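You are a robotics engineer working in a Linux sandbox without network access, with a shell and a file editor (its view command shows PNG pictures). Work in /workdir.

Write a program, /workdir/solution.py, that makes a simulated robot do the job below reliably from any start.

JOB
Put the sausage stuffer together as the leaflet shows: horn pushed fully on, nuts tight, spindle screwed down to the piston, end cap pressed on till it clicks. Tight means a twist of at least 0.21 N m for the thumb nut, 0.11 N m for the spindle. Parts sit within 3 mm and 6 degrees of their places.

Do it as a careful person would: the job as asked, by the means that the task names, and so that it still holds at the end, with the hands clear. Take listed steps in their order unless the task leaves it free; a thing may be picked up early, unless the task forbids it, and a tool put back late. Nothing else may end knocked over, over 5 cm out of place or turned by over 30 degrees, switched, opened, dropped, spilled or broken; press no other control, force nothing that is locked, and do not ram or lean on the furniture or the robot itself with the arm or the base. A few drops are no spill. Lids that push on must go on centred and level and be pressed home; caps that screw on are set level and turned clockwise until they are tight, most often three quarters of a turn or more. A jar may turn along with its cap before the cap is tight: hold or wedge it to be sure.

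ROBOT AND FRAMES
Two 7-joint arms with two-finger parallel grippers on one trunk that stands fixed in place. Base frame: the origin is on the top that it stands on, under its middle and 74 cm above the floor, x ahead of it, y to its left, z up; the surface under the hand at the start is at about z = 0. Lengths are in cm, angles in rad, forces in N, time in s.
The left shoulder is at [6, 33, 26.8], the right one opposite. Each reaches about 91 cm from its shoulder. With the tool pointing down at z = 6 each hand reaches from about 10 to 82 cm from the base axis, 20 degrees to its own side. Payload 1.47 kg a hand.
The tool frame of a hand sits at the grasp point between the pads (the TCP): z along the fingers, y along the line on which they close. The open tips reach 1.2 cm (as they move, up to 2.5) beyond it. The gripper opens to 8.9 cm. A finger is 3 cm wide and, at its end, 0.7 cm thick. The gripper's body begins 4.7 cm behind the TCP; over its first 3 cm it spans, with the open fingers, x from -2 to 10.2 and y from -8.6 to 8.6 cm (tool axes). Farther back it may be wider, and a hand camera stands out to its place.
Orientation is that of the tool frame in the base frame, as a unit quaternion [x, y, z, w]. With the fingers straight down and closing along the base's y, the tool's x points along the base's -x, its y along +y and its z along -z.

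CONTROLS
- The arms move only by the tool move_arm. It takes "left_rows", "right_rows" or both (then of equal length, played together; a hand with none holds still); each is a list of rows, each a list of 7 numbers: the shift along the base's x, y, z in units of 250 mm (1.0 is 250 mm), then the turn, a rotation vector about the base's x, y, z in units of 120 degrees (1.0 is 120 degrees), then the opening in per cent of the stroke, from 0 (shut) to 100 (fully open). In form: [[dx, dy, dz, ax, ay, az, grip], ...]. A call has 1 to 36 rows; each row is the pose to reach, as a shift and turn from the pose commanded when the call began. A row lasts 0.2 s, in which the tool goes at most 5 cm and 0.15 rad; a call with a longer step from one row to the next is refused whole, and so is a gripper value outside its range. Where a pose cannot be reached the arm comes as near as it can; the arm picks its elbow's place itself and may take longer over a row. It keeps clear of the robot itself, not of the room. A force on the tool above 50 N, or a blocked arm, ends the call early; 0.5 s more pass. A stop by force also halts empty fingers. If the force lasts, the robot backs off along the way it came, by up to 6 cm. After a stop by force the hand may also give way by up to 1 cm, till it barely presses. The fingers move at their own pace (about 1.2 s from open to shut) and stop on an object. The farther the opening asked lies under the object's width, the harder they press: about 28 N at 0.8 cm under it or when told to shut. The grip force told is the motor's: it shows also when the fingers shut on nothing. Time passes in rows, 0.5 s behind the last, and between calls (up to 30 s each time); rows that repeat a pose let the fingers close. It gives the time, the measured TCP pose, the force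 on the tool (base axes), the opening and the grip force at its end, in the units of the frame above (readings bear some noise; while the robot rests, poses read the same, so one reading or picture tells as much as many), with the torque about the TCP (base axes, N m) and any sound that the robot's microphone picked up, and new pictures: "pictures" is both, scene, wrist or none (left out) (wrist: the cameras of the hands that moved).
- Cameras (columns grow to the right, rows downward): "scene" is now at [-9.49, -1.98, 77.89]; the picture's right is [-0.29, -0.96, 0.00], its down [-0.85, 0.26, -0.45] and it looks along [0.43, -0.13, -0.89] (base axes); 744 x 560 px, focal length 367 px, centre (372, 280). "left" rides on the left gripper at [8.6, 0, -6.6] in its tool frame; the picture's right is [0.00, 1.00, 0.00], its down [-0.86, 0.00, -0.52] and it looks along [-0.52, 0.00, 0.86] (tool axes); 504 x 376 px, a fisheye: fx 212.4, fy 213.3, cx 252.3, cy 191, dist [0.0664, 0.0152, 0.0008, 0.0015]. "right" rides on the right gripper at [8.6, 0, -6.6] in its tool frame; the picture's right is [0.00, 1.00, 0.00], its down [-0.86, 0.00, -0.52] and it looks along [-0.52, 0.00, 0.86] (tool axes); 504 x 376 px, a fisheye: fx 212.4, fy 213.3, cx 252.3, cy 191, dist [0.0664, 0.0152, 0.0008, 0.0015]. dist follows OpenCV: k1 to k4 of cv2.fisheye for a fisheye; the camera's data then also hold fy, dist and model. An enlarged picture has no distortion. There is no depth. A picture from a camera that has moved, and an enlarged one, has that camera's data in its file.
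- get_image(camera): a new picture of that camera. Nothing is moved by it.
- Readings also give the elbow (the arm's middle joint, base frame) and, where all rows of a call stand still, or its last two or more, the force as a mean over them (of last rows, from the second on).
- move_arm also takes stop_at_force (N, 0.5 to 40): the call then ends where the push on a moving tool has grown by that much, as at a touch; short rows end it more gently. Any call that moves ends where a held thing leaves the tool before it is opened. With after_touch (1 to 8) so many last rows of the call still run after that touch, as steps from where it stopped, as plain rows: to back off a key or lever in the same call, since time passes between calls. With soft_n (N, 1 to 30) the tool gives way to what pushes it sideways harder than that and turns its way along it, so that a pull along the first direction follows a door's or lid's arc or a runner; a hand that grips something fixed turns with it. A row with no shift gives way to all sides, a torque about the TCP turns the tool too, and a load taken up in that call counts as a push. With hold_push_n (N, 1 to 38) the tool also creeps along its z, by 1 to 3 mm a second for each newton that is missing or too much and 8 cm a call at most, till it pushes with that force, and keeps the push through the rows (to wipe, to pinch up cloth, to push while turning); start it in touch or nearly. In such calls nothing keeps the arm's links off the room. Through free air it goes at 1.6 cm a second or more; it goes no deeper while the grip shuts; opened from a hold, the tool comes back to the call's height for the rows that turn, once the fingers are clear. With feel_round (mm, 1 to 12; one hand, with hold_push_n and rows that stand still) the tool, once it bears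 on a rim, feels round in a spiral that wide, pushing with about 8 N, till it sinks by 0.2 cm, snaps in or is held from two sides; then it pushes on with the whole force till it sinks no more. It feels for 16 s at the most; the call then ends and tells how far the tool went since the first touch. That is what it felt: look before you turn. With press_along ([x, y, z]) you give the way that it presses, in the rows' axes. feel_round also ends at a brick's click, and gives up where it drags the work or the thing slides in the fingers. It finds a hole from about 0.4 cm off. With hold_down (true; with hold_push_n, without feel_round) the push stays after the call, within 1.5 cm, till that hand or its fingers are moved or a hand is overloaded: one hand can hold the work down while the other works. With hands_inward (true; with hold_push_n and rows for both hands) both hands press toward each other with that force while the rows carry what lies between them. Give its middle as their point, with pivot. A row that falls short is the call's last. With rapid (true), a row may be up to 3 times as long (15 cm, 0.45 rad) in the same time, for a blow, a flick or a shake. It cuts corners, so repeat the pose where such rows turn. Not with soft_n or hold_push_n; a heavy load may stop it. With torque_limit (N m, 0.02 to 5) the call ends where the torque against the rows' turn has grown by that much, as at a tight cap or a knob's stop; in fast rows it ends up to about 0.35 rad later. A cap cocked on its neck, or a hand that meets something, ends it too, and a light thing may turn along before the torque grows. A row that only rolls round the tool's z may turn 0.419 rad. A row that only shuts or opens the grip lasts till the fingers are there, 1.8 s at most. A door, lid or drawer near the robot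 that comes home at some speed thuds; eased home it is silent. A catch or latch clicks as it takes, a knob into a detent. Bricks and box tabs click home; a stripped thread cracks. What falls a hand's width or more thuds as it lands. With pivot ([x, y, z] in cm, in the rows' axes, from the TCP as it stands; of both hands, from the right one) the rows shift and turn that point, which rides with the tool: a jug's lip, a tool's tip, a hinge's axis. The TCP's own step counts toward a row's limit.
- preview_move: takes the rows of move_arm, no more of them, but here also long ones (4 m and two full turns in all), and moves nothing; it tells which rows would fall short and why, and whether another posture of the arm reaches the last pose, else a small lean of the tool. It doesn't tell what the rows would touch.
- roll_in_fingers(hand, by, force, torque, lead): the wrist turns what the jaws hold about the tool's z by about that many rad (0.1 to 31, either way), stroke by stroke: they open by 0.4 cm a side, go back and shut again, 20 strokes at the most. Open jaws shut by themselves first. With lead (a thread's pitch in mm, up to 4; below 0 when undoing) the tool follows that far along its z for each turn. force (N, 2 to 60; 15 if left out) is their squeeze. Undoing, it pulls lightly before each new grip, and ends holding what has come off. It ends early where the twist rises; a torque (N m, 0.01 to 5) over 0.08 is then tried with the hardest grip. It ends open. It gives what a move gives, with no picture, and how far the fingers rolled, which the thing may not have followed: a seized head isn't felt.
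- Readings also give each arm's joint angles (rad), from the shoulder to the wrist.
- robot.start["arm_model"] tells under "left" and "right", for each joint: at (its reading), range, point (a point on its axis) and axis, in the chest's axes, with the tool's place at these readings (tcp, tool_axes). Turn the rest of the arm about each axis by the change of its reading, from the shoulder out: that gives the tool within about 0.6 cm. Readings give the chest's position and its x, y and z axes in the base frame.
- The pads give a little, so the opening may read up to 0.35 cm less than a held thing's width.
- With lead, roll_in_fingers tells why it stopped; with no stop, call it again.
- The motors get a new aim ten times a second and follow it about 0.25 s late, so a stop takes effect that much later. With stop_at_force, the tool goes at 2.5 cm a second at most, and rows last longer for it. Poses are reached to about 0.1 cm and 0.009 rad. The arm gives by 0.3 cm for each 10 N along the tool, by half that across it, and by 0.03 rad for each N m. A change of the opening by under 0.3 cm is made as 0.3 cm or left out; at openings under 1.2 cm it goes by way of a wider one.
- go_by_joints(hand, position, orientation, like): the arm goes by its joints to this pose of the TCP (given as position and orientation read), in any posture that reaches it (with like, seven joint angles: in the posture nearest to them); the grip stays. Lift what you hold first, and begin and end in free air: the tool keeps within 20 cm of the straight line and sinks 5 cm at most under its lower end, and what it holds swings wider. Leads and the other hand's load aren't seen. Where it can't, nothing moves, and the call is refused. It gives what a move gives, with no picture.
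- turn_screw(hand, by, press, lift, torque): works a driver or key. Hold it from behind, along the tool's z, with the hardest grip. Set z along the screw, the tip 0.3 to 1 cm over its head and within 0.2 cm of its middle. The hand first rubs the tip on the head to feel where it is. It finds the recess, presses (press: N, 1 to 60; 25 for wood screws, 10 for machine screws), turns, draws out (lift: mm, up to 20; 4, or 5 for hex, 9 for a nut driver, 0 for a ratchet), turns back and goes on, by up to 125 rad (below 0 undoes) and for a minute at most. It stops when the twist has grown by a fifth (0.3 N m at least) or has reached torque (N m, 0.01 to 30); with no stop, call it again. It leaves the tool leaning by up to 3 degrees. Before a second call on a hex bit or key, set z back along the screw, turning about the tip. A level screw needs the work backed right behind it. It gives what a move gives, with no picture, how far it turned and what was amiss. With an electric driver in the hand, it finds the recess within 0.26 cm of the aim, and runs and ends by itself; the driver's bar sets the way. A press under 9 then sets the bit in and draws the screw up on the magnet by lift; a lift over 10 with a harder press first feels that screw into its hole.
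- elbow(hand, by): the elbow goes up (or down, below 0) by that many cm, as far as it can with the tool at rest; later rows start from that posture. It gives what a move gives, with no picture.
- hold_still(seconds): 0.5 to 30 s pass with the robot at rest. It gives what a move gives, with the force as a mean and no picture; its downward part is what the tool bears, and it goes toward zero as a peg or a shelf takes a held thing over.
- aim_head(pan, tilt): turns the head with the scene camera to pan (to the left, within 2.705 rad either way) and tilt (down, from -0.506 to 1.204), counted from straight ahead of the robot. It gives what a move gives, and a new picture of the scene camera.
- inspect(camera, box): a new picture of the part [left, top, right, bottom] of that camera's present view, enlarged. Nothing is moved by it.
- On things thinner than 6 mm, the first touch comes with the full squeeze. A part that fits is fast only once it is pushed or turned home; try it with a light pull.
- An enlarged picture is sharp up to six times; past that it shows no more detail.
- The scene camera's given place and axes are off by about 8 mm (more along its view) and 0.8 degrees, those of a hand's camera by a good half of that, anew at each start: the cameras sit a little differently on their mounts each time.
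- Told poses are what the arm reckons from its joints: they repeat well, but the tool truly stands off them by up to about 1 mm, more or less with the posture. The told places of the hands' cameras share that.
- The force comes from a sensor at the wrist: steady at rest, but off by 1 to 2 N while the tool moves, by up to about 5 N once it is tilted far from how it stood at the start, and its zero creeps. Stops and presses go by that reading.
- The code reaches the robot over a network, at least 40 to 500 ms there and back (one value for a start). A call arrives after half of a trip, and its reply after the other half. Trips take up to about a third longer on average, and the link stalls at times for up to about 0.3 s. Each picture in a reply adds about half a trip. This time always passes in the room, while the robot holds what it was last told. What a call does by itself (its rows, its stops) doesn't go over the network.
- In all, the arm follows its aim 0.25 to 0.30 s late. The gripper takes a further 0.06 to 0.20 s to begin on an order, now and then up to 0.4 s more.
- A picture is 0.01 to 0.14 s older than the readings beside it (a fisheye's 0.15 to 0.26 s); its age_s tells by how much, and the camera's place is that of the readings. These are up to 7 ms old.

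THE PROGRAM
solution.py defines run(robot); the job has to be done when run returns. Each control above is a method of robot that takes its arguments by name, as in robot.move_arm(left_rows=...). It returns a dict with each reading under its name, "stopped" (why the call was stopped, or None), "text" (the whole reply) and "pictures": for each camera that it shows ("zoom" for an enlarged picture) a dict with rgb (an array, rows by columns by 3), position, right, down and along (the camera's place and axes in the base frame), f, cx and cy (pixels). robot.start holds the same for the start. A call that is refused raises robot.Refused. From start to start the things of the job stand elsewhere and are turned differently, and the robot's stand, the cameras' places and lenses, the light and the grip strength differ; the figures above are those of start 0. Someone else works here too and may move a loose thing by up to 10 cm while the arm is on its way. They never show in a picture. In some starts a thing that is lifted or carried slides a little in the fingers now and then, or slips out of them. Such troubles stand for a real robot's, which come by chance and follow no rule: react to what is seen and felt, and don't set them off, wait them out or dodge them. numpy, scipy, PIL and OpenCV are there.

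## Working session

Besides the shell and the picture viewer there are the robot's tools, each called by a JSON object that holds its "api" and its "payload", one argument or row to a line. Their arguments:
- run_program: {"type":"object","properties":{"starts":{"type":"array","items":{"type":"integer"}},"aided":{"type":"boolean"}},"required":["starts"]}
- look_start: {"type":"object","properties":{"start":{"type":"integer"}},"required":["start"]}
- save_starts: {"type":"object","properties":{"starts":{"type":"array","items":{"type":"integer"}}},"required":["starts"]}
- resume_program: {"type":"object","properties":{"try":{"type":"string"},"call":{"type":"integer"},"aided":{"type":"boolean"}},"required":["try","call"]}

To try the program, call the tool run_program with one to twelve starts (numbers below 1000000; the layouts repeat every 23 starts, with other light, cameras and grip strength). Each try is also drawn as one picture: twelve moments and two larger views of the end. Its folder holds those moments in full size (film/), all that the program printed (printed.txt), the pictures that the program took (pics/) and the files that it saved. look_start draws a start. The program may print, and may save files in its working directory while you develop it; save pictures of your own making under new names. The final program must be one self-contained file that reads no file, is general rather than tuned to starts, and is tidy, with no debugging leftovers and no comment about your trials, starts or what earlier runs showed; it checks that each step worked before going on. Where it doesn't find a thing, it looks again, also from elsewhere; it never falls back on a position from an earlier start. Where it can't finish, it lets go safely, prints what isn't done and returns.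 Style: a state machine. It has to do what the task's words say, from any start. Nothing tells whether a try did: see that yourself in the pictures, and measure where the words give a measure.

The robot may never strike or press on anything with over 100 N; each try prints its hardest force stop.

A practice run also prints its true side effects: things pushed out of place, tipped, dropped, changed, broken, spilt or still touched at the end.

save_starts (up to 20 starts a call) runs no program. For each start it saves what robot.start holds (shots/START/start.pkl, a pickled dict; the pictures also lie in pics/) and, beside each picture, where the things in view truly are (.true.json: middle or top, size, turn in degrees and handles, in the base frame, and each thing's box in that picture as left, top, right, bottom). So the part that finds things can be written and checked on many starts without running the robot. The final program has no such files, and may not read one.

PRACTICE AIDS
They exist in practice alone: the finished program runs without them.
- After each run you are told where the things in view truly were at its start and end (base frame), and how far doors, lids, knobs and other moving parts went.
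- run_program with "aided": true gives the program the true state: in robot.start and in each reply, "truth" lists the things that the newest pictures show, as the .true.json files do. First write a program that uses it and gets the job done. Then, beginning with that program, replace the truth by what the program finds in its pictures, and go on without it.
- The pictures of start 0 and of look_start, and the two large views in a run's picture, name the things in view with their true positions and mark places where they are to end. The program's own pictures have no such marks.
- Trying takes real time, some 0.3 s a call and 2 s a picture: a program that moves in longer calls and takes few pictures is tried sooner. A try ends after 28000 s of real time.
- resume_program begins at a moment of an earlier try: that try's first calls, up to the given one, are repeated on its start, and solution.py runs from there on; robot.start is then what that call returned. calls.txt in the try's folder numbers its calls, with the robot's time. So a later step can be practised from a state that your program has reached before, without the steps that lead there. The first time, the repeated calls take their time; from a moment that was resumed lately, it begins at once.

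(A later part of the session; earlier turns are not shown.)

```bash
cd /workdir; cat src/d_kinematics.py src/e_arm.py
```

```text
# ---------------------------------------------------------------- kinematics

def gripper_balls(opening):
    """Spheres (x, y, z, radius) in the tool frame that fill out the gripper."""
    tip, half = finger_reach(opening), opening / 2
    balls = []
    for side in (-1, 1):
        for x in (-1.15, 0, 1.15):
            balls.append((x, side * (half + 0.35), tip - 0.38, 0.38))
        for x in (-0.9, 0.9):
            balls += [(x, side * (half + 0.65), tip - up, 0.68) for up in (1.5, 2.5, 3.5)]
        balls += [(0, side * (half + 1.4), tip - 4.4, 1.3), (0, side * (half + 2.8), tip - 5.5, 1.0),
                  (0, side * (half + 4.0), tip - 6.5, 1.0), (0, side * (half + 3.4), tip - 7.8, 1.0),
                  (0, side * 3.2, -6.8, 2.2), (0, side * 2.3, -9.5, 3.1), (-4.3, side * 0.9, -9.0, 1.4)]
        balls += [(8.6, side * 1.0, z, 1.7) for z in (-6.4, -8.2)]
    balls += [(0, 0, -6.8, 2.2), (-4.0, 0, -11.0, 2.0), (5.5, 0, -10.8, 1.4), (0, 0, -13.0, 4.4)]
    return np.array(balls, float)


def lowest(tool, balls):
    return np.min((tool @ balls[:, :3])[:, 2] - balls[:, 3])


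def gripper_screens(opening):
    """The fingers and the palm in the tool frame, as they hide things from the hand's camera."""
    tip, half = finger_reach(opening), opening / 2
    return [box((-2.2, 2.2), (-4.2, 4.2), (-12, -4.4))] + [
        box((-1.6, 1.6), sorted((side * half, side * (half + thick))), (tip - 9, tip - back))
        for side in (-1, 1) for thick, back in ((0.9, -0.1), (1.5, 0.8), (4.5, 3.8))]


class Chain:
    """One arm's joints and a coarse model of its links. Postures come in rows of seven angles."""

    def __init__(self, model, chest, side):
        self.side = side
        self.zero = np.array(model["at"])
        self.low, self.high = np.array(model["range"]).T
        self.points = np.array(model["point"]) + chest
        self.axes = unit(np.array(model["axis"]))
        self.tcp = np.array(model["tcp"]) + chest
        self.tool = turn(turn_of(np.array(model["tool_axes"]).T))
        self.foot = self.points[0] * vec(1, 1, 0)

    def forward(self, q):
        """Joint points, joint axes, TCP and tool axes."""
        R = np.tile(np.eye(3), (len(q), 1, 1))
        t = np.zeros((len(q), 3))
        points, axes = [], []
        for i, (point, axis) in enumerate(zip(self.points, self.axes)):
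            points.append(R @ point + t)
            axes.append(R @ axis)
            R = R @ turn((q[:, i] - self.zero[i])[:, None] * axis)
            t = points[-1] - R @ point
        return np.stack(points, 1), np.stack(axes, 1), R @ self.tcp + t, R @ self.tool

    def pose(self, q):
        _, _, p, R = self.forward(q[None])
        return Pose(p[0], R[0])

    def solve(self, q, p, R, rounds=14):
        """Postures near q, with the same elbow swivel (joint 3), at these tool poses; and which of them exist."""
        q = np.array(q, float)
        free = [0, 1, 3, 4, 5, 6]
        for _ in range(rounds):
            points, axes, at, has = self.forward(q)
            error = np.concatenate([(p - at) / 30, turn_of(R @ has.transpose(0, 2, 1))], 1)
            J = np.concatenate([np.cross(axes, at[:, None] - points) / 30, axes], 2)[:, free]
            step = np.linalg.solve(J @ J.transpose(0, 2, 1) + 1e-4 * np.eye(6), J @ error[..., None])[..., 0]
            q[:, free] += step / np.maximum(1, np.abs(step).max(1, keepdims=True) / 0.5)
        return q, np.abs(error).max(1) < 2e-3

    def postures(self, p, R, swivel):
        """Elbow-up postures at tool poses, each with its elbow swivel; and which of them exist."""
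        wrist = p - 25 * R[:, :, 2] - self.foot
        azimuth = self.side * np.arctan2(wrist[:, 1], wrist[:, 0])
        seeds = np.tile(vec(0, -0.2, 0, 2.2, 0, 1.0, 0), (len(p), 1))
        seeds[:, 0], seeds[:, 2] = azimuth - 0.8 * swivel, swivel
        seeds[:, 6] = azimuth - self.side * np.arctan2(-R[:, 0, 1], R[:, 1, 1]) + PI
        q, found = self.solve(seeds, p, R)
        q[:, 6] = wrap(q[:, 6])
        return q, found

    def slack(self, q):
        """How far each posture is from its nearest joint stop."""
        return np.minimum(q - self.low, self.high - q).min(-1)

    def balls(self, q, in_tool):
        """Spheres of the trunk end, of the elbow and forearm, and of the hand: centres and radii of each group."""
        points, axes, p, R = self.forward(q)
        shoulder, upper, elbow, wrist, flange = (points[:, i] for i in (1, 2, 3, 4, 6))
        up, back = unit(upper - shoulder), -R[:, :, 2]
        fore = axes[:, 4] * np.sign(np.sum(axes[:, 4] * (wrist - elbow), 1))[:, None]
        hinge, bend, twist = (self.side * axes[:, i] for i in (1, 3, 5))
        corner = wrist - 34.2 * fore
        near = [(shoulder - drop * UP, 5.0) for drop in (25, 20.5, 16, 11, 6)]
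        near += [(shoulder + out * hinge + rise * up, 4.9)
                 for out, rise in ((-1.5, 0), (4, 0), (9, 0), (9, 5.5), (9, 11), (4, 11.5), (-1, 12))]
        middle = [(shoulder + 18 * up, 4.8), (upper - 4 * up, 4.8), (wrist - 6 * fore - 5 * twist, 3.6)]
        middle += [(joint + out * bend, 4.4) for joint in (elbow, corner) for out in (1.5, -3.5, -8.3)]
        middle += [(wrist - behind * fore, 4.3) for behind in (28, 22, 17, 12)]
        hand = [(wrist - 5 * twist, 4.0), (wrist, 4.2), (flange + 10 * back, 4.4), (flange + 4 * back, 4.2)]
        groups = [(np.stack([c for c, _ in group], 1), np.array([r for _, r in group]))
                  for group in (near, middle, hand)]
        carried = p[:, None] + in_tool[:, :3] @ R.transpose(0, 2, 1)
        groups[2] = np.concatenate([groups[2][0], carried], 1), np.r_[groups[2][1], in_tool[:, 3]]
        return groups


def gap_between(a, b):
    """Least gap between two groups of spheres, for each posture."""
    squares = (a[0] ** 2).sum(2)[:, :, None] + (b[0] ** 2).sum(2)[:, None] - 2 * a[0] @ b[0].transpose(0, 2, 1)
    return (np.sqrt(np.maximum(squares, 0)) - a[1][:, None] - b[1]).min((1, 2))


def joined(groups):
    return np.concatenate([c for c, _ in groups], 1), np.concatenate([r for _, r in groups])


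def screened(eye, points, spheres):
    """For each posture, which points lie behind its spheres as seen from the eye."""
    centres, radii = spheres[0] - eye, spheres[1]
    rays, lengths = unit(points - eye), np.linalg.norm(points - eye, axis=1)
    behind = np.zeros((len(centres), len(points)), bool)
    for centre, radius in zip(centres.transpose(1, 0, 2), radii):
        along = centre @ rays.T
        behind |= ((centre ** 2).sum(1)[:, None] - along ** 2 < radius ** 2) & (along > 0) & (along < lengths)
    return behind


# ---------------------------------------------------------------------- arms

class Trouble(Exception):
    """A step did not go as planned."""


SWIVELS = vec(0.0, -0.35, 0.35, -0.7, 0.7, -1.1, 1.1)
PARKS = (-0.9, 2.0), (-0.4, 1.0), (-0.1, 0.7)       # lean of the upper arm, bend of the elbow
BENDS = vec([1, 0, 0, 0, 0, 0, 0], [0, 0.6, 0, 0, 0, -0.6, 0], [0, 0, 0, 0.6, 0, -0.6, 0], [-0.7, 0, 0.7, 0, 0, 0, 0],
            [0, 0, 0, 0, 0, 0, 1])      # changes of posture that keep the hand about upright
MAST = [drum(4.2, 0, 62), drum(6.0, 0, 2), box((-16, 2), (-8, 8), (62, 90))]
CRUISE = 13.0
TABLE_TOP = box((-150, 150), (-150, 150), (-10, 0))
UNDER_CRUISE = box((-150, 150), (-150, 150), (-10, CRUISE - 2.5))
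LEAST_SAFETY = 0.5
FINEST = 38.0       # pixels to the centimetre; finer pictures show knurls and bevels that the outlines leave out


class Arm:
    """Readings, clearance and motion of one arm. A safety is a clearance in units of the one that is wanted."""

    def __init__(self, cell, name):
        start = cell.robot.start
        self.cell, self.name = cell, name
        self.chain = Chain(start["arm_model"][name], np.array(start["chest position"]), 1 if name == "right" else -1)
        self.read(start)
        self.grip = self.opening
        self.load = np.zeros((0, 4))
        self.lens = start["pictures"][name]
        self.eye = self.tool.inverse() @ Picture(self.lens).told
        self.mount = np.zeros(6)

    def read(self, reply):
        def get(key):
            return np.array(reply[f"{self.name}_{key}"])
        self.tool = Pose(get("position"), Rotation.from_quat(get("orientation")).as_matrix())
        self.q, self.force = get("joint angles"), get("ft_force")
        self.opening, self.squeeze = float(get("opening")), float(get("grip_force"))

    @property
    def other(self):
        return self.cell.arms["left" if self.name == "right" else "right"]

    @property
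    def camera(self):
        return (self.tool @ self.eye).nudged(self.mount)

    def in_tool(self):
        return np.concatenate([gripper_balls(self.opening), self.load])

    def body(self, q=None):
        return joined(self.chain.balls(self.q[None] if q is None else q, self.in_tool()))

    def swept(self, postures, opening):
        """The room that the arm takes in all of these postures."""
        centres, radii = joined(self.chain.balls(postures, gripper_balls(opening)))
        return centres.reshape(1, -1, 3), np.tile(radii, len(centres))

    def column(self):
        """The part of the arm that no posture moves aside."""
        centres, radii = self.body()
        return np.r_[centres[0, :5], self.chain.points[1:2]][None], np.r_[radii[:5], 5.7]

    def safety(self, q, in_tool, things, other, margin):
        """How safe each posture is in each of six respects; the hand wants `margin` from the things."""
        near, middle, hand = self.chain.balls(q, in_tool)
        centres, radii = joined([(near[0][:, 5:], near[1][5:]), middle, hand])
        upper_arm, forearm = (middle[0][:, :2], middle[1][:2]), (middle[0][:, -2:], middle[1][-2:])
        return np.stack([
            (gap_between(hand, joined([near, upper_arm])) - 1.6) / 1.6,
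            gap_between(forearm, near) / 1.0,
            (gap_between((centres, radii), other) - 1.6) / 1.6,
            (self.cell.room.distance(centres) - radii).min(1) / 2.0,
            (things.distance(hand[0]) - hand[1]).min(1) / margin,
            (self.chain.slack(q) - 0.01) / 0.08], 1)

    def rate(self, ways, opening, solids, spin=False, beside=None):
        """For each way (a few tool poses in a row) its cost and its best postures; no way through costs inf.
        With `spin`, the hand also has to be free to roll all round at the last pose; `beside` is the room that
        the other arm takes meanwhile."""
        leaning = np.array([tool_lean(way[-1]) for way in ways])
        keys = np.array([np.r_[way[0].p, way[-1].p, way[-1].R.ravel()] for way in ways]).round(3) + 0.0
        _, first, same = np.unique(keys, axis=0, return_index=True, return_inverse=True)
        ways, same = [ways[i] for i in first], same.ravel()

        def stacked(k):
            return (np.repeat([way[k].p for way in ways], len(SWIVELS), 0),
                    np.repeat([way[k].R for way in ways], len(SWIVELS), 0))

        q, found = self.chain.postures(*stacked(0), np.tile(SWIVELS, len(ways)))
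        postures = [q]
        for k in range(1, len(ways[0])):
            q, reached = self.chain.solve(q, *stacked(k), rounds=7)
            postures.append(q)
            found &= reached
        rolled = [np.c_[q[:, :6], np.full(len(q), roll)] for roll in np.linspace(-2.9, 2.9, 12)] if spin else []
        surroundings = gripper_balls(opening), Solids(solids), beside or self.other.column(), 0.8
        safety = np.where(found, 1.5, 0.0)
        for q in postures[::-1] + rolled:
            alive = safety >= LEAST_SAFETY
            if alive.any():
                safety[alive] = np.minimum(safety[alive], self.safety(q[alive], *surroundings).min(1))
        cost = 10 * (1.5 - safety) + np.abs(postures[0][:, 2]) + 0.2 * np.abs(postures[0] - self.q).sum(1)
        cost = np.where(safety >= LEAST_SAFETY, cost, np.inf).reshape(len(ways), -1)
        best = cost.argmin(1) + np.arange(len(ways)) * len(SWIVELS)
        return cost.min(1)[same] + np.where(leaning < 1.0, 6 * leaning, np.inf), np.stack(postures, 1)[best][same]

    def parks(self):
        """Postures that hold the hand high over the arm's own foot."""
        return np.array([[azimuth, lean, 0, bend, 0, 2.0, self.q[6].clip(-2.8, 2.8)]
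                         for azimuth in np.linspace(-2.8, 2.8, 17) for lean, bend in PARKS])

    def route(self, goal, solids):
        """A list of postures that leads to the goal, high over the table and clear of everything. Two trees of
        paths grow from the ends toward random postures, ever farther from the straight way, until they meet."""
        centres, radii = self.other.body()
        surroundings = self.in_tool(), Solids(solids + [UNDER_CRUISE]), (centres, radii + 1.5), 2.5
        ends = np.array([self.q, goal])
        at_ends = self.safety(ends, *surroundings)

        def reach(a, b, wanted):
            way = np.linspace(a, b, 2 + int(np.abs(b - a).max() / 0.03))
            near_ends = at_ends - 0.15 + 0.7 * np.abs(way[:, None] - ends).max(2, keepdims=True)
            blocked = np.flatnonzero(np.any(self.safety(way, *surroundings) < np.minimum(near_ends.min(1), wanted), 1))
            return way[max(blocked[0] - 4, 0)] if len(blocked) else b

        dice, trees = np.random.default_rng(self.cell.calls), ([[ends[0]]], [[ends[1]]])
        for attempt in range(900):
            wanted, spread = np.interp(attempt, (300, 900), (1.0, 0.6)), min(attempt / 100, 0.8)
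            shares = dice.uniform(-0.3, 1.3, 3).clip(0, 1)[[0, 1, 1, 1, 1, 1, 2]]
            target = ends[0] + shares * (ends[1] - ends[0]) + spread * dice.normal(size=5) @ BENDS if attempt else goal
            for tree in trees[::-1 if attempt % 2 else 1]:
                path = min(tree, key=lambda path: np.linalg.norm((path[-1] - target)[:6]))
                target = reach(path[-1], target, wanted)
                tree.append(path + [target])
            if trees[0][-1][-1] is trees[1][-1][-1]:
                path, route = trees[0][-1] + trees[1][-1][-2::-1], [0]
                while route[-1] < len(path) - 1:
                    route.append(next((k for k in range(len(path) - 1, route[-1] + 1, -1)
                                       if reach(path[route[-1]], path[k], wanted) is path[k]), route[-1] + 1))
                return [path[k] for k in route]
        raise Trouble(f"the {self.name} arm finds no clear route")

    def follow(self, route, leg=0.8):
        """Goes through a route by joints, in legs short enough to be taken as they are planned. Tells whether it
        got to the end."""
        for a, b in zip(route, route[1:]):
            change = np.abs(b - a)
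            legs = int(np.ceil(max(change[:6].max(), change[6] / 3) / leg)) if change.max() > 2e-3 else 0
            for q in np.linspace(a, b, legs + 1)[1:]:
                tool = self.chain.pose(q)
                try:
                    reply = self.cell.call("go_by_joints", hand=self.name, position=tool.p.tolist(), like=q.tolist(),
                                           orientation=Rotation.from_matrix(tool.R).as_quat().tolist())
                except Trouble:
                    return False
                if reply["stopped"]:
                    raise Trouble(f"the {self.name} arm was {reply['stopped']}")
                if np.ptp(self.chain.forward(np.array([q, self.q]))[0], axis=0).max() > 5:
                    return False
        return True

    def go(self, goal, solids):
        if not any(self.follow(self.route(goal, solids), leg) for leg in (0.8, 0.5, 0.3)):
            raise Trouble(f"the {self.name} arm doesn't keep to its route")

    def park(self, solids, other_postures=None):
        """Parks where the arm hides little of the table, or leaves room for these postures of the other arm."""
        q = self.parks()
        ways = np.linspace(self.q, q, 9)[2:].reshape(-1, 7)
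        safety = self.safety(ways, self.in_tool(), Solids(solids), self.other.column(), 2.5).min(1).reshape(-1, len(q))
        body = self.body(q)
        cost = 0.3 * np.abs(q - self.q).sum(1) + 10 * np.maximum(1.5 - safety[-1], 0) + 4 * (safety.min(0) < 1)
        if other_postures is None:
            cost += 20 * screened(self.cell.head, self.cell.spots, body).mean(1)
        else:
            needed = self.other.swept(other_postures, STROKE)
            cost += 3 * np.maximum(6 - gap_between((body[0][:, 5:], body[1][5:]), needed), 0)
        for index in np.argsort(cost)[:3]:
            try:
                return np.abs(q[index] - self.q).max() < 0.1 or self.go(q[index], solids)
            except Trouble as trouble:
                print(trouble)
        raise Trouble(f"the {self.name} arm cannot get out of the way")

    def rows(self, tool, step=3.0, rest=0):
        """The move_arm rows that lead straight to a pose, `step` cm a row, and stay there for `rest` rows."""
        shift, spin = tool.p - self.tool.p, turn_of(tool.R @ self.tool.R.T)
        count = min(int(np.ceil(max(1, np.linalg.norm(shift) / step, np.linalg.norm(spin) / 0.12))), 36 - rest)
        grip = float(np.clip(100 * self.grip / STROKE, 0, 100))
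        return [[*(share * shift / 25).tolist(), *(share * spin / (2 * PI / 3)).tolist(), grip]
                for share in np.minimum(np.arange(1, count + rest + 1) / count, 1)]

    def move(self, tool, step=3.0, rest=0, **options):
        return self.cell.call("move_arm", **{f"{self.name}_rows": self.rows(tool, step, rest)}, **options)

    def settle_at(self, tool, step=2.0):
        """Goes to a pose as exactly as the arm can."""
        for _ in range(3):
            stopped = self.move(tool, step, rest=1, stop_at_force=8)["stopped"]
            miss = np.abs(self.tool.p - tool.p).max()
            if stopped or miss < 0.045:
                break
        if stopped or miss > 0.2:
            raise Trouble(f"the {self.name} hand is {miss:.1f} cm off its aim: {stopped}")

    def rise(self):
        """Takes the hand, and what it holds, straight up to the cruising height."""
        height = lowest(self.tool, self.in_tool())
        if height < 30:
            self.move(self.tool.shifted(max(CRUISE - height, 5.0) * UP), rest=1)

    def drive(self, way, force, depth, stay=False):
        """Pushes this way in small steps that give way to the sides, up to a force or a depth, and eases off again
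        unless it is to stay. Gives the force reached."""
        start, unloaded, asked = self.tool.p, self.force, np.zeros(3)
        for _ in range(80):
            push = (unloaded - self.force) @ way
            aside = self.force - unloaded + push * way
            if push > force or (self.tool.p - start) @ way > depth:
                break
            step = 0.12 * way * (np.linalg.norm(aside) < 4) + 0.015 * aside
            self.move(self.tool.shifted(step), rest=1)
            asked += step
        if not stay:
            self.move(self.tool.shifted(self.tool.p - start - asked), 0.4, rest=1)
        return push

        self.grip = opening
        self.move(self.tool)

    def look(self, points):
        """An enlarged picture of the hand's camera that takes in these points."""
        pixels = lens_pixels(self.lens, self.camera.inverse() @ points)
        size = np.array(self.lens["rgb"].shape[1::-1])
        low = np.clip(pixels.min(0) - 2, 0, size - 12)
        high = np.clip(pixels.max(0) + 2, low + 12, size)
        zoom = self.cell.zoom(self.name, low, high)
        distance = np.median(np.linalg.norm(points - self.camera.p, axis=1))
        return Picture(resized(zoom, min(1.0, FINEST * distance / zoom["f"])), self.mount)

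    def screens(self):
        return placed(self.tool, gripper_screens(self.opening))


class Cell:
    """The robot with its two arms, and the table and walls around it."""

    def __init__(self, robot):
        self.robot, self.calls, self.heard = robot, 0, ""
        self.arms = {name: Arm(self, name) for name in HANDS}
        self.head = np.array(robot.start["pictures"]["scene"]["position"])
        self.table = self.room = self.counter = self.spots = self.patches = None

    def call(self, control, **arguments):
        self.calls += 1
        try:
            reply = getattr(self.robot, control)(**arguments)
        except self.robot.Refused as refusal:
            raise Trouble(f"{control} was refused: {refusal}") from refusal
        self.heard += str(reply.get("heard", ""))
        if control != "inspect":
            for arm in self.arms.values():
                arm.read(reply)
        return reply

    def zoom(self, camera, low, high):
        return self.call("inspect", camera=camera, box=[int(v) for v in (*low, *high)])["pictures"]["zoom"]

    def rest(self):
        """Lets the arms and the pictures catch up."""
        self.call("hold_still", seconds=0.5)

    def set_table(self, table):
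        """Walls stand at the table's back and right, a counter with things on it at its left."""
        depth, width = TABLE_HALF
        self.table = table
        self.room = Solids(MAST + placed(table, [box((depth, 200), (-200, 200), (0, 300)),
                                                 box((-200, 200), (-200, -width - 1.5), (0, 300))]))
        self.counter = placed(table, [box((-depth, depth), (width + 3, 200), (0, 26))])
        spots = table @ level_grid(np.arange(3 - depth, depth, 3.0), np.arange(3 - width, width, 3.0)).reshape(-1, 3)
        feet = [arm.chain.foot for arm in self.arms.values()] + [vec(0, 0, 0)]
        self.spots = spots[(spots[:, 0] > -3) & np.all([np.linalg.norm(spots - foot, axis=1) > 7 for foot in feet], 0)]
        ticks = np.arange(-1.25, 1.5, 0.5)
        self.patches = self.spots[:, None] + level_grid(ticks, ticks).reshape(-1, 3) @ table.R.T

    def body(self):
        """Spheres that fill out those parts of the robot that can hide the table."""
        mast = np.arange(0, 25, 3.0)[:, None] * UP
        return joined([arm.body() for arm in self.arms.values()] + [(mast[None], np.full(len(mast), 2.6))])
```

```bash
cd /workdir; cat src/f_scene.py
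```

```text
# --------------------------------------------------------------------- scene

FOUND = 0.48        # least product of the shares of a thing's outline and colours that a picture has to bear out


def find_table(picture):
    """The pose of the table top: the rectangle of its size that covers the most wood."""
    ahead = picture.project(level_grid(np.arange(8.0, 42), np.arange(-30.0, 30)))
    wood = np.median(tint(sample(picture.smooth, ahead)), (0, 1))
    is_wood = (np.linalg.norm(tint(picture.smooth) - wood, axis=2) < 0.15).astype(np.float32)
    grid, best = level_grid(np.arange(-100.0, 130), np.arange(-130.0, 130)), (0.4, None)
    for yaw in np.radians(np.arange(-80, 81)):
        points = Pose.flat(0, 0, 0, yaw) @ grid
        pixels = picture.project(points)
        cover = cv2.blur(sample(is_wood, pixels) * picture.inside(pixels),
                         tuple(int(2 * half) for half in TABLE_HALF[::-1]), borderType=cv2.BORDER_CONSTANT)
        if cover.max() > best[0]:
            best = cover.max(), Pose.flat(*points.reshape(-1, 3)[cover.argmax()], yaw)
    if best[1] is None:
        raise Trouble("the table doesn't show")
    return best[1]


class Scene:
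    """Where the things are, as far as that is known, and the search for those that aren't."""

    def __init__(self, cell):
        self.cell = cell
        self.poses = {}
        self.rides_on = {"horn": "rest", "spindle": "rest"}
        self.lost = {name: None for name in SHAPES if name not in self.rides_on}    # with where they were last
        self.held = None        # the name of the part that a hand has
        self.anchored = False   # whether a hand's camera has measured the base
        self.skew = Pose()      # what corrects the head camera's told pose
        self.doubt = None       # for each of the cell's spots, how much it is worth a closer look
        self.looks = 0          # since a thing was last lost

    def solids(self, *skip):
        return [solid for name, pose in self.poses.items() if name not in skip and name != self.held
                for solid in placed(pose, SHAPES[name].solids)]

    def carrier(self, name):
        return self.rides_on.get(name, name)

    def known_solids(self):
        return self.solids(*(name for name in self.poses if self.carrier(name) in self.lost))

    def forget(self, name):
        """A thing isn't where it should be; it is most likely near there."""
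        name = self.carrier(name)
        self.move(name, self.poses[name].shifted(-self.poses[name].p * UP))
        self.lost[name], self.looks = self.poses[name].p, 0
        self.doubt = 1e-6 + self.nearness(self.lost[name], 8)

    def nearness(self, place, radius):
        return 1 / (1 + (np.linalg.norm(self.cell.spots - place, axis=-1) / radius) ** 6)

    def move(self, name, pose):
        """Sets a thing's pose; what it stands on and what stands on that go along."""
        change = pose @ self.poses[name].inverse()
        for other in self.poses:
            if self.carrier(other) == self.carrier(name):
                self.poses[other] = change @ self.poses[other]

    def lift(self, name):
        self.rides_on.pop(name, None)

    def mount(self, name, pose):
        self.poses[name], self.rides_on[name] = pose, "base"

    def anchor(self, base):
        """Takes the base's exact pose. The head can then be set right by it, and the leaflet be measured anew."""
        self.move("base", base)
        self.anchored, self.doubt = True, None
        self.lost["leaflet"] = None

    def free_spots(self, name):
        """Spots on the table, near the base, with room for a part and the hand round it."""
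        cell = self.cell
        spots, size = cell.spots, np.linalg.norm(SHAPES[name].bounds()[:, :2], axis=1).max()
        room = np.minimum(Solids(self.solids(name)).distance(spots + UP), cell.room.distance(spots) - 10) - size
        edge = np.min(TABLE_HALF - np.abs(cell.table.inverse() @ spots)[:, :2], 1) - size
        reach = np.array([np.linalg.norm(spots - arm.chain.foot, axis=1) for arm in cell.arms.values()])
        awkward = np.maximum(7 - room, 0) + np.maximum(np.abs(reach - 44) - 19, 0).sum(0)
        cost = np.linalg.norm(spots - self.poses["base"].p, axis=1) + 5 * awkward
        cost[(room < 2.5) | (edge < 4)] = np.inf
        return spots[np.argsort(cost)[:12]]

    # ---- finding things in a picture

    def members(self, name):
        """A thing and those that stand on it, each with its pose in the thing's frame."""
        riders = [other for other, carrier in self.rides_on.items() if carrier == name]
        if name == "rest":
            return {name: Pose(), **{other: ON_REST[other] for other in riders}}
        return {name: Pose(), **{other: self.poses[name].inverse() @ self.poses[other] for other in riders}}

    def figure(self, name):
        members = self.members(name)
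        return Group([(SHAPES[other], pose) for other, pose in members.items()]) if len(members) > 1 else SHAPES[name]

    def floor(self, spots):
        """The spots, lifted onto the base's plate where they lie on it."""
        if "base" in self.lost:
            return spots
        on_plate = np.all(np.abs(self.poses["base"].inverse() @ spots)[:, :2] < (7.7, 9.2), 1)
        return spots + PLATE_TOP * on_plate[:, None] * UP

    def hidden(self, picture, points, screens, margin):
        """Which points the robot or the known things hide from a camera."""
        centres, radii = self.cell.body()
        far = np.linalg.norm(centres[0] - picture.camera.p, axis=1) > radii + 12
        return (~picture.inside(picture.project(points))
                | screened(picture.camera.p, points, (centres[:, far], radii[far] + margin))[0]
                | covered(picture, points, self.known_solids() + screens, margin))

    def detect(self, picture, maps, patches, names, screens=(), close=False):
        """Looks for those of these things that are lost, on these patches of the table. Unless it is a `close` one,
        a thing doesn't count at the very place where a close look has missed it."""
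        screens, before = list(screens), len(self.lost)
        level, sighted = self.floor(patches.reshape(-1, 3)), []
        level = level[~self.hidden(picture, level + 0.5 * UP, screens, -1.0)]
        for name in [name for name in names if name in self.lost]:
            others = self.known_solids() + screens
            for shape in [self.figure(name)] + FALLS.get(name, []) * (self.lost[name] is not None):
                sighted += [(support * colour_match(picture, maps, shape, pose, others), name, shape, pose, support)
                            for pose, support in sightings(picture, maps, shape, level, others)]
        for score, name, shape, pose, support in sorted(sighted, key=lambda one: 0.1 * one[2].lies.tilt - one[0]):
            if name not in self.lost or score < FOUND:
                continue
            others = self.known_solids()
            missed = not close and self.lost[name] is not None and np.linalg.norm(pose.p - self.lost[name]) < 1
            if (not missed and Solids(others).distance(Solids(placed(pose, shape.solids)).centre).min() > 0.1
                    and support * colour_match(picture, maps, shape, pose, others + screens) > FOUND):
                self.poses.update({other: pose @ shape.lies @ own for other, own in self.members(name).items()})
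                del self.lost[name]
        if len(self.lost) < before and self.lost.keys() & set(names):
            self.detect(picture, maps, patches, names, screens, close)

    # ---- the head's search

    def overview(self):
        """The head's view of the whole table, pieced together from enlarged pictures."""
        whole = self.cell.call("aim_head", pan=0.0, tilt=1.2)["pictures"]["scene"]
        picture, zoom = Picture(whole), 3
        pixels = picture.project(np.concatenate([self.cell.spots, self.cell.spots + 12 * UP]))
        low, high = np.maximum(pixels.min(0) - 10, 0).astype(int), np.minimum(pixels.max(0) + 10, picture.size).astype(int)
        tile = (picture.size / zoom).astype(int)
        rgb = cv2.resize(picture.rgb[low[1]:high[1], low[0]:high[0]], None, fx=zoom, fy=zoom)
        centre = (picture.centre + 0.5 - low) * zoom
        for corner in product(*(np.linspace(a, max(a, b - side), int(np.ceil((b - a) / (side - 4))))
                                for a, b, side in zip(low, high, tile))):
            corner = np.minimum(corner, picture.size - tile).astype(int)
            part = Picture(self.cell.zoom("scene", corner, corner + tile))
            scale = zoom * picture.f / part.f
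            cv2.warpAffine(part.rgb, np.c_[scale * np.eye(2), centre - 0.5 - scale * part.centre], rgb.shape[1::-1], rgb,
                           borderMode=cv2.BORDER_TRANSPARENT)
        return Picture({**whole, "rgb": rgb, "f": zoom * whole["f"], "cx": centre[0], "cy": centre[1]})

    def clear_view(self):
        cell = self.cell
        if cell.table is None:
            whole = cell.call("aim_head", pan=0.0, tilt=1.2)["pictures"]["scene"]
            cell.head = np.array(whole["position"])
            cell.set_table(find_table(Picture(whole)))
        unknown = [] if "leaflet" in self.poses else [box((-150, 150), (-150, 150), (0, 24))]
        for arm in cell.arms.values():
            arm.park(self.solids() + cell.counter + unknown)

    def set_head_right(self, picture):
        """Corrects the head camera's pose so that the bare base shows where it is, and measures the table anew."""
        base = self.poses["base"]
        seen = search(picture, BASE, [base @ Pose.flat(0, 0, 0, yaw) for yaw in (0, -0.02, 0.02, -0.04, 0.04)], 4.0)[0]
        seen, support = fit(BASE, seen, [picture], (1, 1, 1.2, 0.012, 0.012, 0.03), reaches=WIDE)
        if support > FOUND:
            self.skew = base @ seen.inverse() @ self.skew
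            picture.camera = self.skew @ picture.told
            table = search(picture, TABLE, [self.cell.table @ Pose.flat(0, 0, 0, k / 100) for k in range(-4, 5)], 6.0)[0]
            self.cell.set_table(fit(TABLE, table, [picture], (1, 1, 0, 0, 0, 0.01), reaches=WIDE)[0])

    def survey(self, picture):
        """Looks for the lost things in the head's picture, and notes where a hand should look for those left."""
        cell = self.cell
        picture.camera = self.skew @ picture.told
        maps = colour_maps(picture, cell.spots)
        self.detect(picture, maps, cell.patches, ["base"])
        if "base" not in self.lost and "base" not in self.rides_on.values():
            self.set_head_right(picture)
        self.detect(picture, maps, cell.patches, ["leaflet"])
        if self.anchored:
            self.detect(picture, maps, cell.patches, SHAPES)
            hidden = self.hidden(picture, cell.patches.reshape(-1, 3), [], 1.0).reshape(len(cell.spots), -1)
            strange = (coloured(picture, maps, "wood", cell.patches) < 0.3) & ~hidden
            free = Solids(self.known_solids()).distance(cell.spots) > 1.5
            likely = free * self.nearness(self.poses["base"].p, 50)
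            likely += sum(30 * self.nearness(place, 12) for place in self.lost.values() if place is not None)
            self.doubt = (1e-6 + likely) * (0.03 + hidden.mean(1) + 20 * np.minimum(strange.mean(1), 0.3))

    # ---- a hand's search

    def most_doubtful(self):
        """The middle of the patch of table that is most worth a closer look."""
        spots = self.cell.spots
        nearness = self.nearness(spots[:, None], 9)
        weights = self.doubt * nearness[(nearness @ self.doubt).argmax()]
        return weights @ spots / weights.sum()

    def examine(self, picture, screens):
        """Looks for the lost things in a hand's picture."""
        cell = self.cell
        pixels = picture.project(cell.spots)
        patches = cell.patches[picture.inside(pixels)]
        if len(patches):
            self.detect(picture, colour_maps(picture, patches[:, ::7].reshape(-1, 3)), patches, SHAPES, screens, close=True)
        shown = ~self.hidden(picture, cell.spots, screens, 1.0) & picture.inside(pixels, 60)
        self.doubt *= np.where(shown, 0.1, 1.0)
```

```bash
cd /workdir; sed -n 1,330p src/g_job.py
```

```text
# ----------------------------------------------------------------------- job

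SEEN = 0.4          # least share of an outline that a picture has to bear out
SEATED = 0.2
TRIES = 6
LOOKS = 22


class Job:
    """The state machine. Each state is a method that returns the next state, or raises Trouble."""

    def __init__(self, robot):
        self.cell = Cell(robot)
        self.scene = Scene(self.cell)
        self.todo = list(STEPS)
        self.calibrated = []
        self.arm = None
        self.grip = STEPS[0].grip
        self.grasp = None       # the tool's pose in the part's frame
        self.direct = False     # whether that grasp can put the part on
        self.held = None        # the part's pose in the tool frame while the hand has it
        self.source = None      # where it was taken from
        self.seat = None        # where the part is to end
        self.engaged = False    # whether the part is on its partner
        self.bracing = False    # whether the other hand is on the barrel
        self.failed = []        # hands and postures in which taking the part went wrong
        self.troubles = self.relays = 0

    def run(self, state=None):
        state = state or self.survey
        while state:
            try:
                state = state()
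            except Trouble as trouble:
                print(f"{self.step.name if self.todo else 'the end'}: {trouble}")
                self.troubles += 1
                state = self.recover if self.troubles < TRIES else self.give_up

    @property
    def step(self):
        return self.todo[0]

    @property
    def back(self):
        return self.seat.R @ self.step.back

    def obstacles(self, *skip):
        return self.scene.solids(*skip) + self.cell.counter

    # ---- looking with a hand's camera

    def screens(self, *skip):
        screens = self.scene.solids(*skip) + self.arm.screens() + (self.arm.other.screens() if self.bracing else [])
        if self.held and self.step.name not in skip:
            screens += placed(self.arm.tool @ self.held, self.step.shape.solids)
        return screens

    def see(self, shape, poses, skip, spread, radius, axes=LEVEL):
        """Looks for a shape near these poses; gives where it is and how well the picture bears that out."""
        screens, eye = self.screens(*skip), self.arm.camera.p
        points = poses[0] @ shape.outline(poses[0].inverse() @ eye)[0]
        points = points[~hidden(points, eye, screens + placed(poses[0], shape.solids))]
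        if len(points) < 6:
            return poses[0], 0.0
        margins = np.r_[0.5 * np.eye(3), (radius + 0.3) * axes]
        picture = self.arm.look((points[:, None] + np.r_[margins, -margins]).reshape(-1, 3))
        results = []
        for pose in poses:
            found, support = fit(shape, search(picture, shape, [pose], radius, screens, axes)[0], [picture], spread, screens)
            shown = len(visible_outline(picture, shape, found, screens)[0])
            results.append((found, support * min(1.0, 1.3 * shown / len(points))))
        return max(results, key=lambda result: result[1])

    def see_lying(self, radius):
        """Measures where the part lies; it is lost if it doesn't show within `radius` of where it was."""
        step = self.step
        pose = self.scene.poses[step.name]
        turning = step.shape.period or pose.tilt > 0.2
        turns = radius * vec(0, -0.03, 0.03, -0.06, 0.06, -0.09, 0.09) if turning else (0,)
        found, support = self.see(Group([(step.shape, Pose(R=pose.R))]), [Pose.flat(*pose.p, yaw) for yaw in turns],
                                  [step.name], (0.5, 0.5, 0, 0, 0, 0.1 * bool(turning)), radius)
        if support < SEEN + 0.1:
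            self.scene.forget(step.name)
            raise Trouble("it isn't where it was")
        self.scene.move(step.name, found @ Pose(R=pose.R))

    def see_load(self):
        """Finds how the part sits in the fingers; it may have slid or swung there."""
        arm, step = self.arm, self.step
        self.check_grip()
        pads = Pose((0, 0, finger_reach(self.grip.width) - 0.4))
        shape = Group([(step.shape, pads.inverse() @ self.held)])
        found, support = self.see(shape, [arm.tool @ pads], [step.name], (0.2, 0.1, 0.02, step.wobble, 0.03, 0.03),
                                  0.15, arm.tool.R.T[2:])
        if support < SEEN + 0.2:
            poses = [arm.tool @ pads @ Pose(R=turn(vec(roll, swing, 0)))
                     for swing in (0, -0.1, 0.1, -0.2, 0.2, -0.3, 0.3) for roll in {0, *np.round((-step.wobble, step.wobble), 1)}]
            slid = self.see(shape, poses, [step.name], (0.3, 0.1, 0.3, step.wobble, 0.1, 0.03), 1.5, arm.tool.R.T[::2])
            if slid[1] > support + 0.15:
                found, support = slid
        if support < SEEN:
            raise Trouble("it doesn't show in the fingers")
        self.hold(arm.tool.inverse() @ found @ pads.inverse() @ self.held)

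    def partners(self):
        """The partners' edges round the place where the part goes on, and that place."""
        step = self.step
        mouth = self.seat.shifted(step.entry * self.back)
        radius = 14 if step.standoff > 10 else np.abs(step.shape.bounds()).max(0)[:2].min() + 6
        return Group([(SHAPES[name], mouth.inverse() @ self.scene.poses[name]) for name in step.partners], radius), mouth

    def see_seat(self, radius=0.5):
        """Measures the partners anew; tells whether they show."""
        shape, mouth = self.partners()
        found, support = self.see(shape, [mouth], self.step.partners, (0.3, 0.3, 0.02, 0, 0, 0.02), radius)
        if support >= SEEN:
            change = found @ mouth.inverse()
            self.seat = change @ self.seat
            for name in self.step.partners:
                self.scene.poses[name] = change @ self.scene.poses[name]
        return support >= SEEN

    def see_on_seat(self, short, radius):
        """How far short of its seat the part shows, looked for within `radius` of `short`; None if it doesn't show."""
        step = self.step
        spread = np.r_[np.maximum(0.5 * np.abs(step.back), 0.05 + step.play), 0, step.hangs.tilt / 3, step.play / 5]
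        poses = [self.seat.shifted(short * self.back) @ Pose.flat(0, 0, 0, yaw) @ step.hangs
                 for yaw in {0, step.play / 7, -step.play / 7}]
        found, support = self.see(step.shape, poses, [step.name], spread, radius, UP[None] if step.back[2] else LEVEL)
        if support < SEEN:
            return None
        self.scene.poses[step.name] = found
        return (found.p - (self.seat @ step.hangs).p) @ self.back

    def viewpoint(self):
        """The tool's pose near the seat in which the held part hides the least of its partners."""
        step, (shape, mouth) = self.step, self.partners()

        def shown(tool):
            eye = (tool @ self.arm.eye).nudged(self.arm.mount).p
            screens = (self.scene.solids(step.name) + placed(tool, gripper_screens(step.grip.width))
                       + placed(tool @ self.held, step.shape.solids))
            return np.sum(~hidden(mouth @ shape.outline(mouth.inverse() @ eye)[0], eye, screens))

        return max((self.aim(short, step.aside) for short in np.linspace(step.standoff, step.entry + 1, 6)), key=shown)

    # ---- the hand and its load

    def hold(self, held):
        step = self.step
        self.held, self.scene.held = held, step.name
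        low, high = step.shape.bounds()[[0, -1]]
        lattice = np.array(list(product(*np.linspace(low, high, 3).T)))
        self.arm.load = np.c_[held @ lattice, np.full(len(lattice), 0.3)]
        self.scene.poses[step.name] = self.arm.tool @ held

    def holds(self):
        return abs(self.arm.opening - self.grip.width) < 0.45 and self.arm.squeeze > 5

    def check_grip(self):
        if not self.holds():
            raise Trouble(f"the fingers don't hold it (they are {self.arm.opening:.1f} cm apart)")

    def let_go(self):
        self.held = self.scene.held = None
        self.arm.load = np.zeros((0, 4))
        self.arm.set_grip(self.grip.loose)

    def unbrace(self):
        if self.bracing:
            helper = self.arm.other
            helper.move(helper.tool.shifted(1.5 * UP))
            helper.move(helper.tool @ Pose((0, 0, -7)), rest=1)
            self.bracing = False

    def aim(self, short, aside=0.0):
        """The tool's pose that has the held part this far short of its seat."""
        return self.seat.shifted(short * self.back) @ Pose((0, aside, 0)) @ self.held.inverse()

    def short(self):
        return ((self.arm.tool @ self.held).p - self.seat.p) @ self.back

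    # ---- planning

    def rate_taking(self, arm, grip, tools):
        """For each tool pose the cost of taking the part there, and its postures."""
        obstacles = self.obstacles(self.step.name)
        cost, postures = arm.rate([[tool.shifted(CRUISE * UP), tool.shifted(1.2 * UP)] for tool in tools],
                                  grip.gape, obstacles)
        balls = np.r_[gripper_balls(grip.gape), gripper_balls(grip.width)]
        gaps = Solids(obstacles + [TABLE_TOP]).distance(np.array([tool @ balls[:, :3] for tool in tools])) - balls[:, 3]
        return np.where(gaps.min(1) > 0.05, cost + grip.penalty, np.inf), postures

    def rate_putting(self, arm, grasps):
        """For each grasp the cost of the best way round to put the part on, its postures and that seat."""
        step = self.step
        seats = [self.scene.poses[step.partners[0]] @ Pose(step.seat) @ alike for alike in step.alike]
        back = seats[0].R @ step.back
        lift = max(CRUISE - seats[0].p[2] - step.standoff * back[2] - step.shape.bounds()[0, 2], 0)
        stages = (step.aside, step.standoff * back + lift * UP), (step.aside, step.standoff * back), (0, 1.2 * UP)
        cost, postures = arm.rate([[(seat @ Pose((0, aside, 0)) @ grasp).shifted(shift) for aside, shift in stages]
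                                   for grasp in grasps for seat in seats],
                                  step.grip.loose, self.obstacles(step.name), spin=step.pitch > 0)
        best = cost.reshape(len(grasps), -1).argmin(1)
        rows = np.arange(len(grasps)) * len(seats) + best
        return cost[rows], postures[rows], [seats[i] for i in best]

    def rate_bracing(self, arm, postures):
        """The other hand's cheapest way to hold the barrel while `arm` is in these postures."""
        step = self.step
        tools = [self.scene.poses["barrel"] @ brace for brace in BRACES]
        cost, holds = arm.other.rate([[tool @ Pose((0, 0, -back)) for back in (8, 4, 0)] for tool in tools],
                                     0, self.obstacles("barrel", step.name),
                                     beside=arm.swept(postures, step.grip.loose))
        return cost.min(), holds[cost.argmin()], tools[cost.argmin()]

    def rate_mounting(self, arm, grasps):
        """For each grasp the cost of putting the part on, the other hand's help included, and its postures."""
        cost, postures, _ = self.rate_putting(arm, grasps)
        if self.step.braced:
            for i in np.flatnonzero(np.isfinite(cost)):
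                cost[i] += max(self.rate_bracing(arm, postures[i])[0] - 2, 0)
        return cost, postures

    def rate_lying(self, poses):
        """For each of these poses on the table, the cost of taking the part from there to its seat."""
        grip, best = self.step.grip, np.full(len(poses), 40.0)
        grasps = grip.grasps(self.step.leans)
        for arm in self.cell.arms.values():
            cost = self.rate_mounting(arm, grasps)[0]
            for i in np.argsort(cost)[:min(3, np.isfinite(cost).sum())]:
                best = np.minimum(best, cost[i] + self.rate_taking(arm, grip, [pose @ grasps[i] for pose in poses])[0])
        return best

    def laying(self, grasp):
        """The part's pose in which this grasp lets it go on the table, and how far that is tipped from lying flat."""
        step = self.step
        lies = min((Pose(R=turn(step.lies)) @ alike for alike in step.alike), key=lambda lies: tool_lean(lies @ grasp))
        tool = lies @ grasp
        tipped = max(tool_lean(tool) - (0.8 if tool.R[2, 0] < 0 else 0.96), 0)
        return step.shape.resting(turn(tipped * unit(np.cross(UP, tool.R[:, 2]))) @ lies.R), tipped

    def choose(self, direct):
        """The cheapest way to take the part: its cost, hand, grip, grasp and postures; `direct`: it also puts it on."""
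        step, best = self.step, (np.inf,)
        for arm, grip in product(self.cell.arms.values(), (step.grip,) + (() if direct else step.spare)):
            plain = grip.grasps(step.leans if direct else grip.leans)
            grasps = [alike @ grasp for grasp, alike in product(plain, step.alike)]
            cost, postures = self.rate_taking(arm, grip, [self.scene.poses[step.name] @ grasp for grasp in grasps])
            if not direct:
                cost += np.repeat([20 * self.laying(grasp)[1] for grasp in plain], len(step.alike))
            elif np.isfinite(cost.min()):
                more, then = (np.repeat(rated, len(step.alike), 0) for rated in self.rate_mounting(arm, plain))
                cost, postures = cost + more, np.concatenate([postures, then], 1)
            for name, posture in self.failed:
                cost += (name == arm.name) * (1 + 4 * (np.abs(postures[:, 0] - posture).max(1) < 0.4))
            if cost.min() < best[0]:
                best = cost.min(), arm, grip, grasps[cost.argmin()], postures[cost.argmin()]
        return best

    def travel(self, postures, *skip):
        """Parks the other arm clear of these postures and goes to the first of them."""
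        self.arm.other.park(self.obstacles(*skip), postures)
        self.arm.go(postures[0], self.obstacles(*skip))

    # ---- states

    def survey(self):
        """Looks over the whole table with the head."""
        scene = self.scene
        scene.looks += 1
        scene.clear_view()
        scene.survey(scene.overview())
        if len(self.calibrated) == 2:
            return self.seek
        if scene.lost.keys() & {"base", "leaflet"}:
            raise Trouble("the base and the leaflet don't both show")
        return self.calibrate

    def seek(self):
        """Goes on looking, by turns with the hands and the head, as long as something is lost."""
        scene = self.scene
        if scene.lost and scene.looks < LOOKS:
            return self.survey if scene.looks % 8 == 1 or scene.doubt is None else self.hunt
        if scene.lost.keys() & {"base", scene.carrier(self.step.name)}:
            print("Not found: " + ", ".join(scene.lost))
            return self.give_up
        return self.carry if self.held else self.approach

    def hunt(self):
        """Takes a free hand's camera over the most doubtful patch of the table."""
        scene, target = self.scene, self.scene.most_doubtful()
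        scene.looks += 1
        scene.doubt *= 1 - 0.6 * scene.nearness(target, 9)
        offsets = [vec(0, 0, 0)] + [out * heading(angle) for out in (7, 13) for angle in ALL_ROUND[::3]]
        tools = [tool_down(target + offset + height * UP, yaw) @ Pose((-4, 0, 0))
                 for offset in offsets for yaw in ALL_ROUND[::4] for height in (26, 34)]
        views = []
        for arm in self.cell.arms.values():
            if not len(arm.load):
                cost, postures = arm.rate([[tool] for tool in tools], STROKE, self.obstacles())
                cost += [0.4 * np.linalg.norm(tool @ vec(4, 0, 26) - target) + 0.5 * np.linalg.norm(
                    lens_pixels(arm.lens, (tool @ arm.eye).inverse() @ target[None]) - (252, 120)) / 20 for tool in tools]
                views.append((cost.min(), arm, postures[cost.argmin()]))
        cost, arm, postures = min(views, key=lambda view: view[0])
        if np.isfinite(cost):
            arm.set_grip(STROKE)
            arm.other.park(self.obstacles(), postures)
            arm.go(postures[0], self.obstacles())
            self.cell.rest()
            scene.examine(arm.look(target + np.r_[dots(15, 0), dots(10, 10)]), arm.screens())
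        return self.seek

    def calibrate(self):
        """Finds how a hand's camera sits on its mount, from four views of the base with only the wrist rolled."""
        arm = self.arm = next(arm for arm in self.cell.arms.values() if arm.name not in self.calibrated)
        base = self.scene.poses["base"]
        spots = [base @ vec(x, y, 22) for x, y in ((0, 4.5), (0, 0), (4, 4.5), (-4, 4.5), (0, 9), (0, -5))]
        tools = [tool_down(spot, yaw) for spot in spots for yaw in (0, PI)]
        cost, postures = arm.rate([[tool] for tool in tools], STROKE, self.obstacles(), spin=True)
        if not np.isfinite(cost.min()):
            raise Trouble(f"the {arm.name} hand can't get over the base")
        postures = np.repeat(postures[np.argmin(cost + 0.3 * np.arange(len(cost)))], 4, 0)
        postures[:, 6] = np.linspace(2.3, -2.3, 4) * (1 if arm.q[6] > 0 else -1)
        self.travel(postures)
        pictures, places, turns = [], [], (0, -0.04, 0.04, -0.08, 0.08)
        for posture in postures:
            arm.go(posture, self.obstacles())
```

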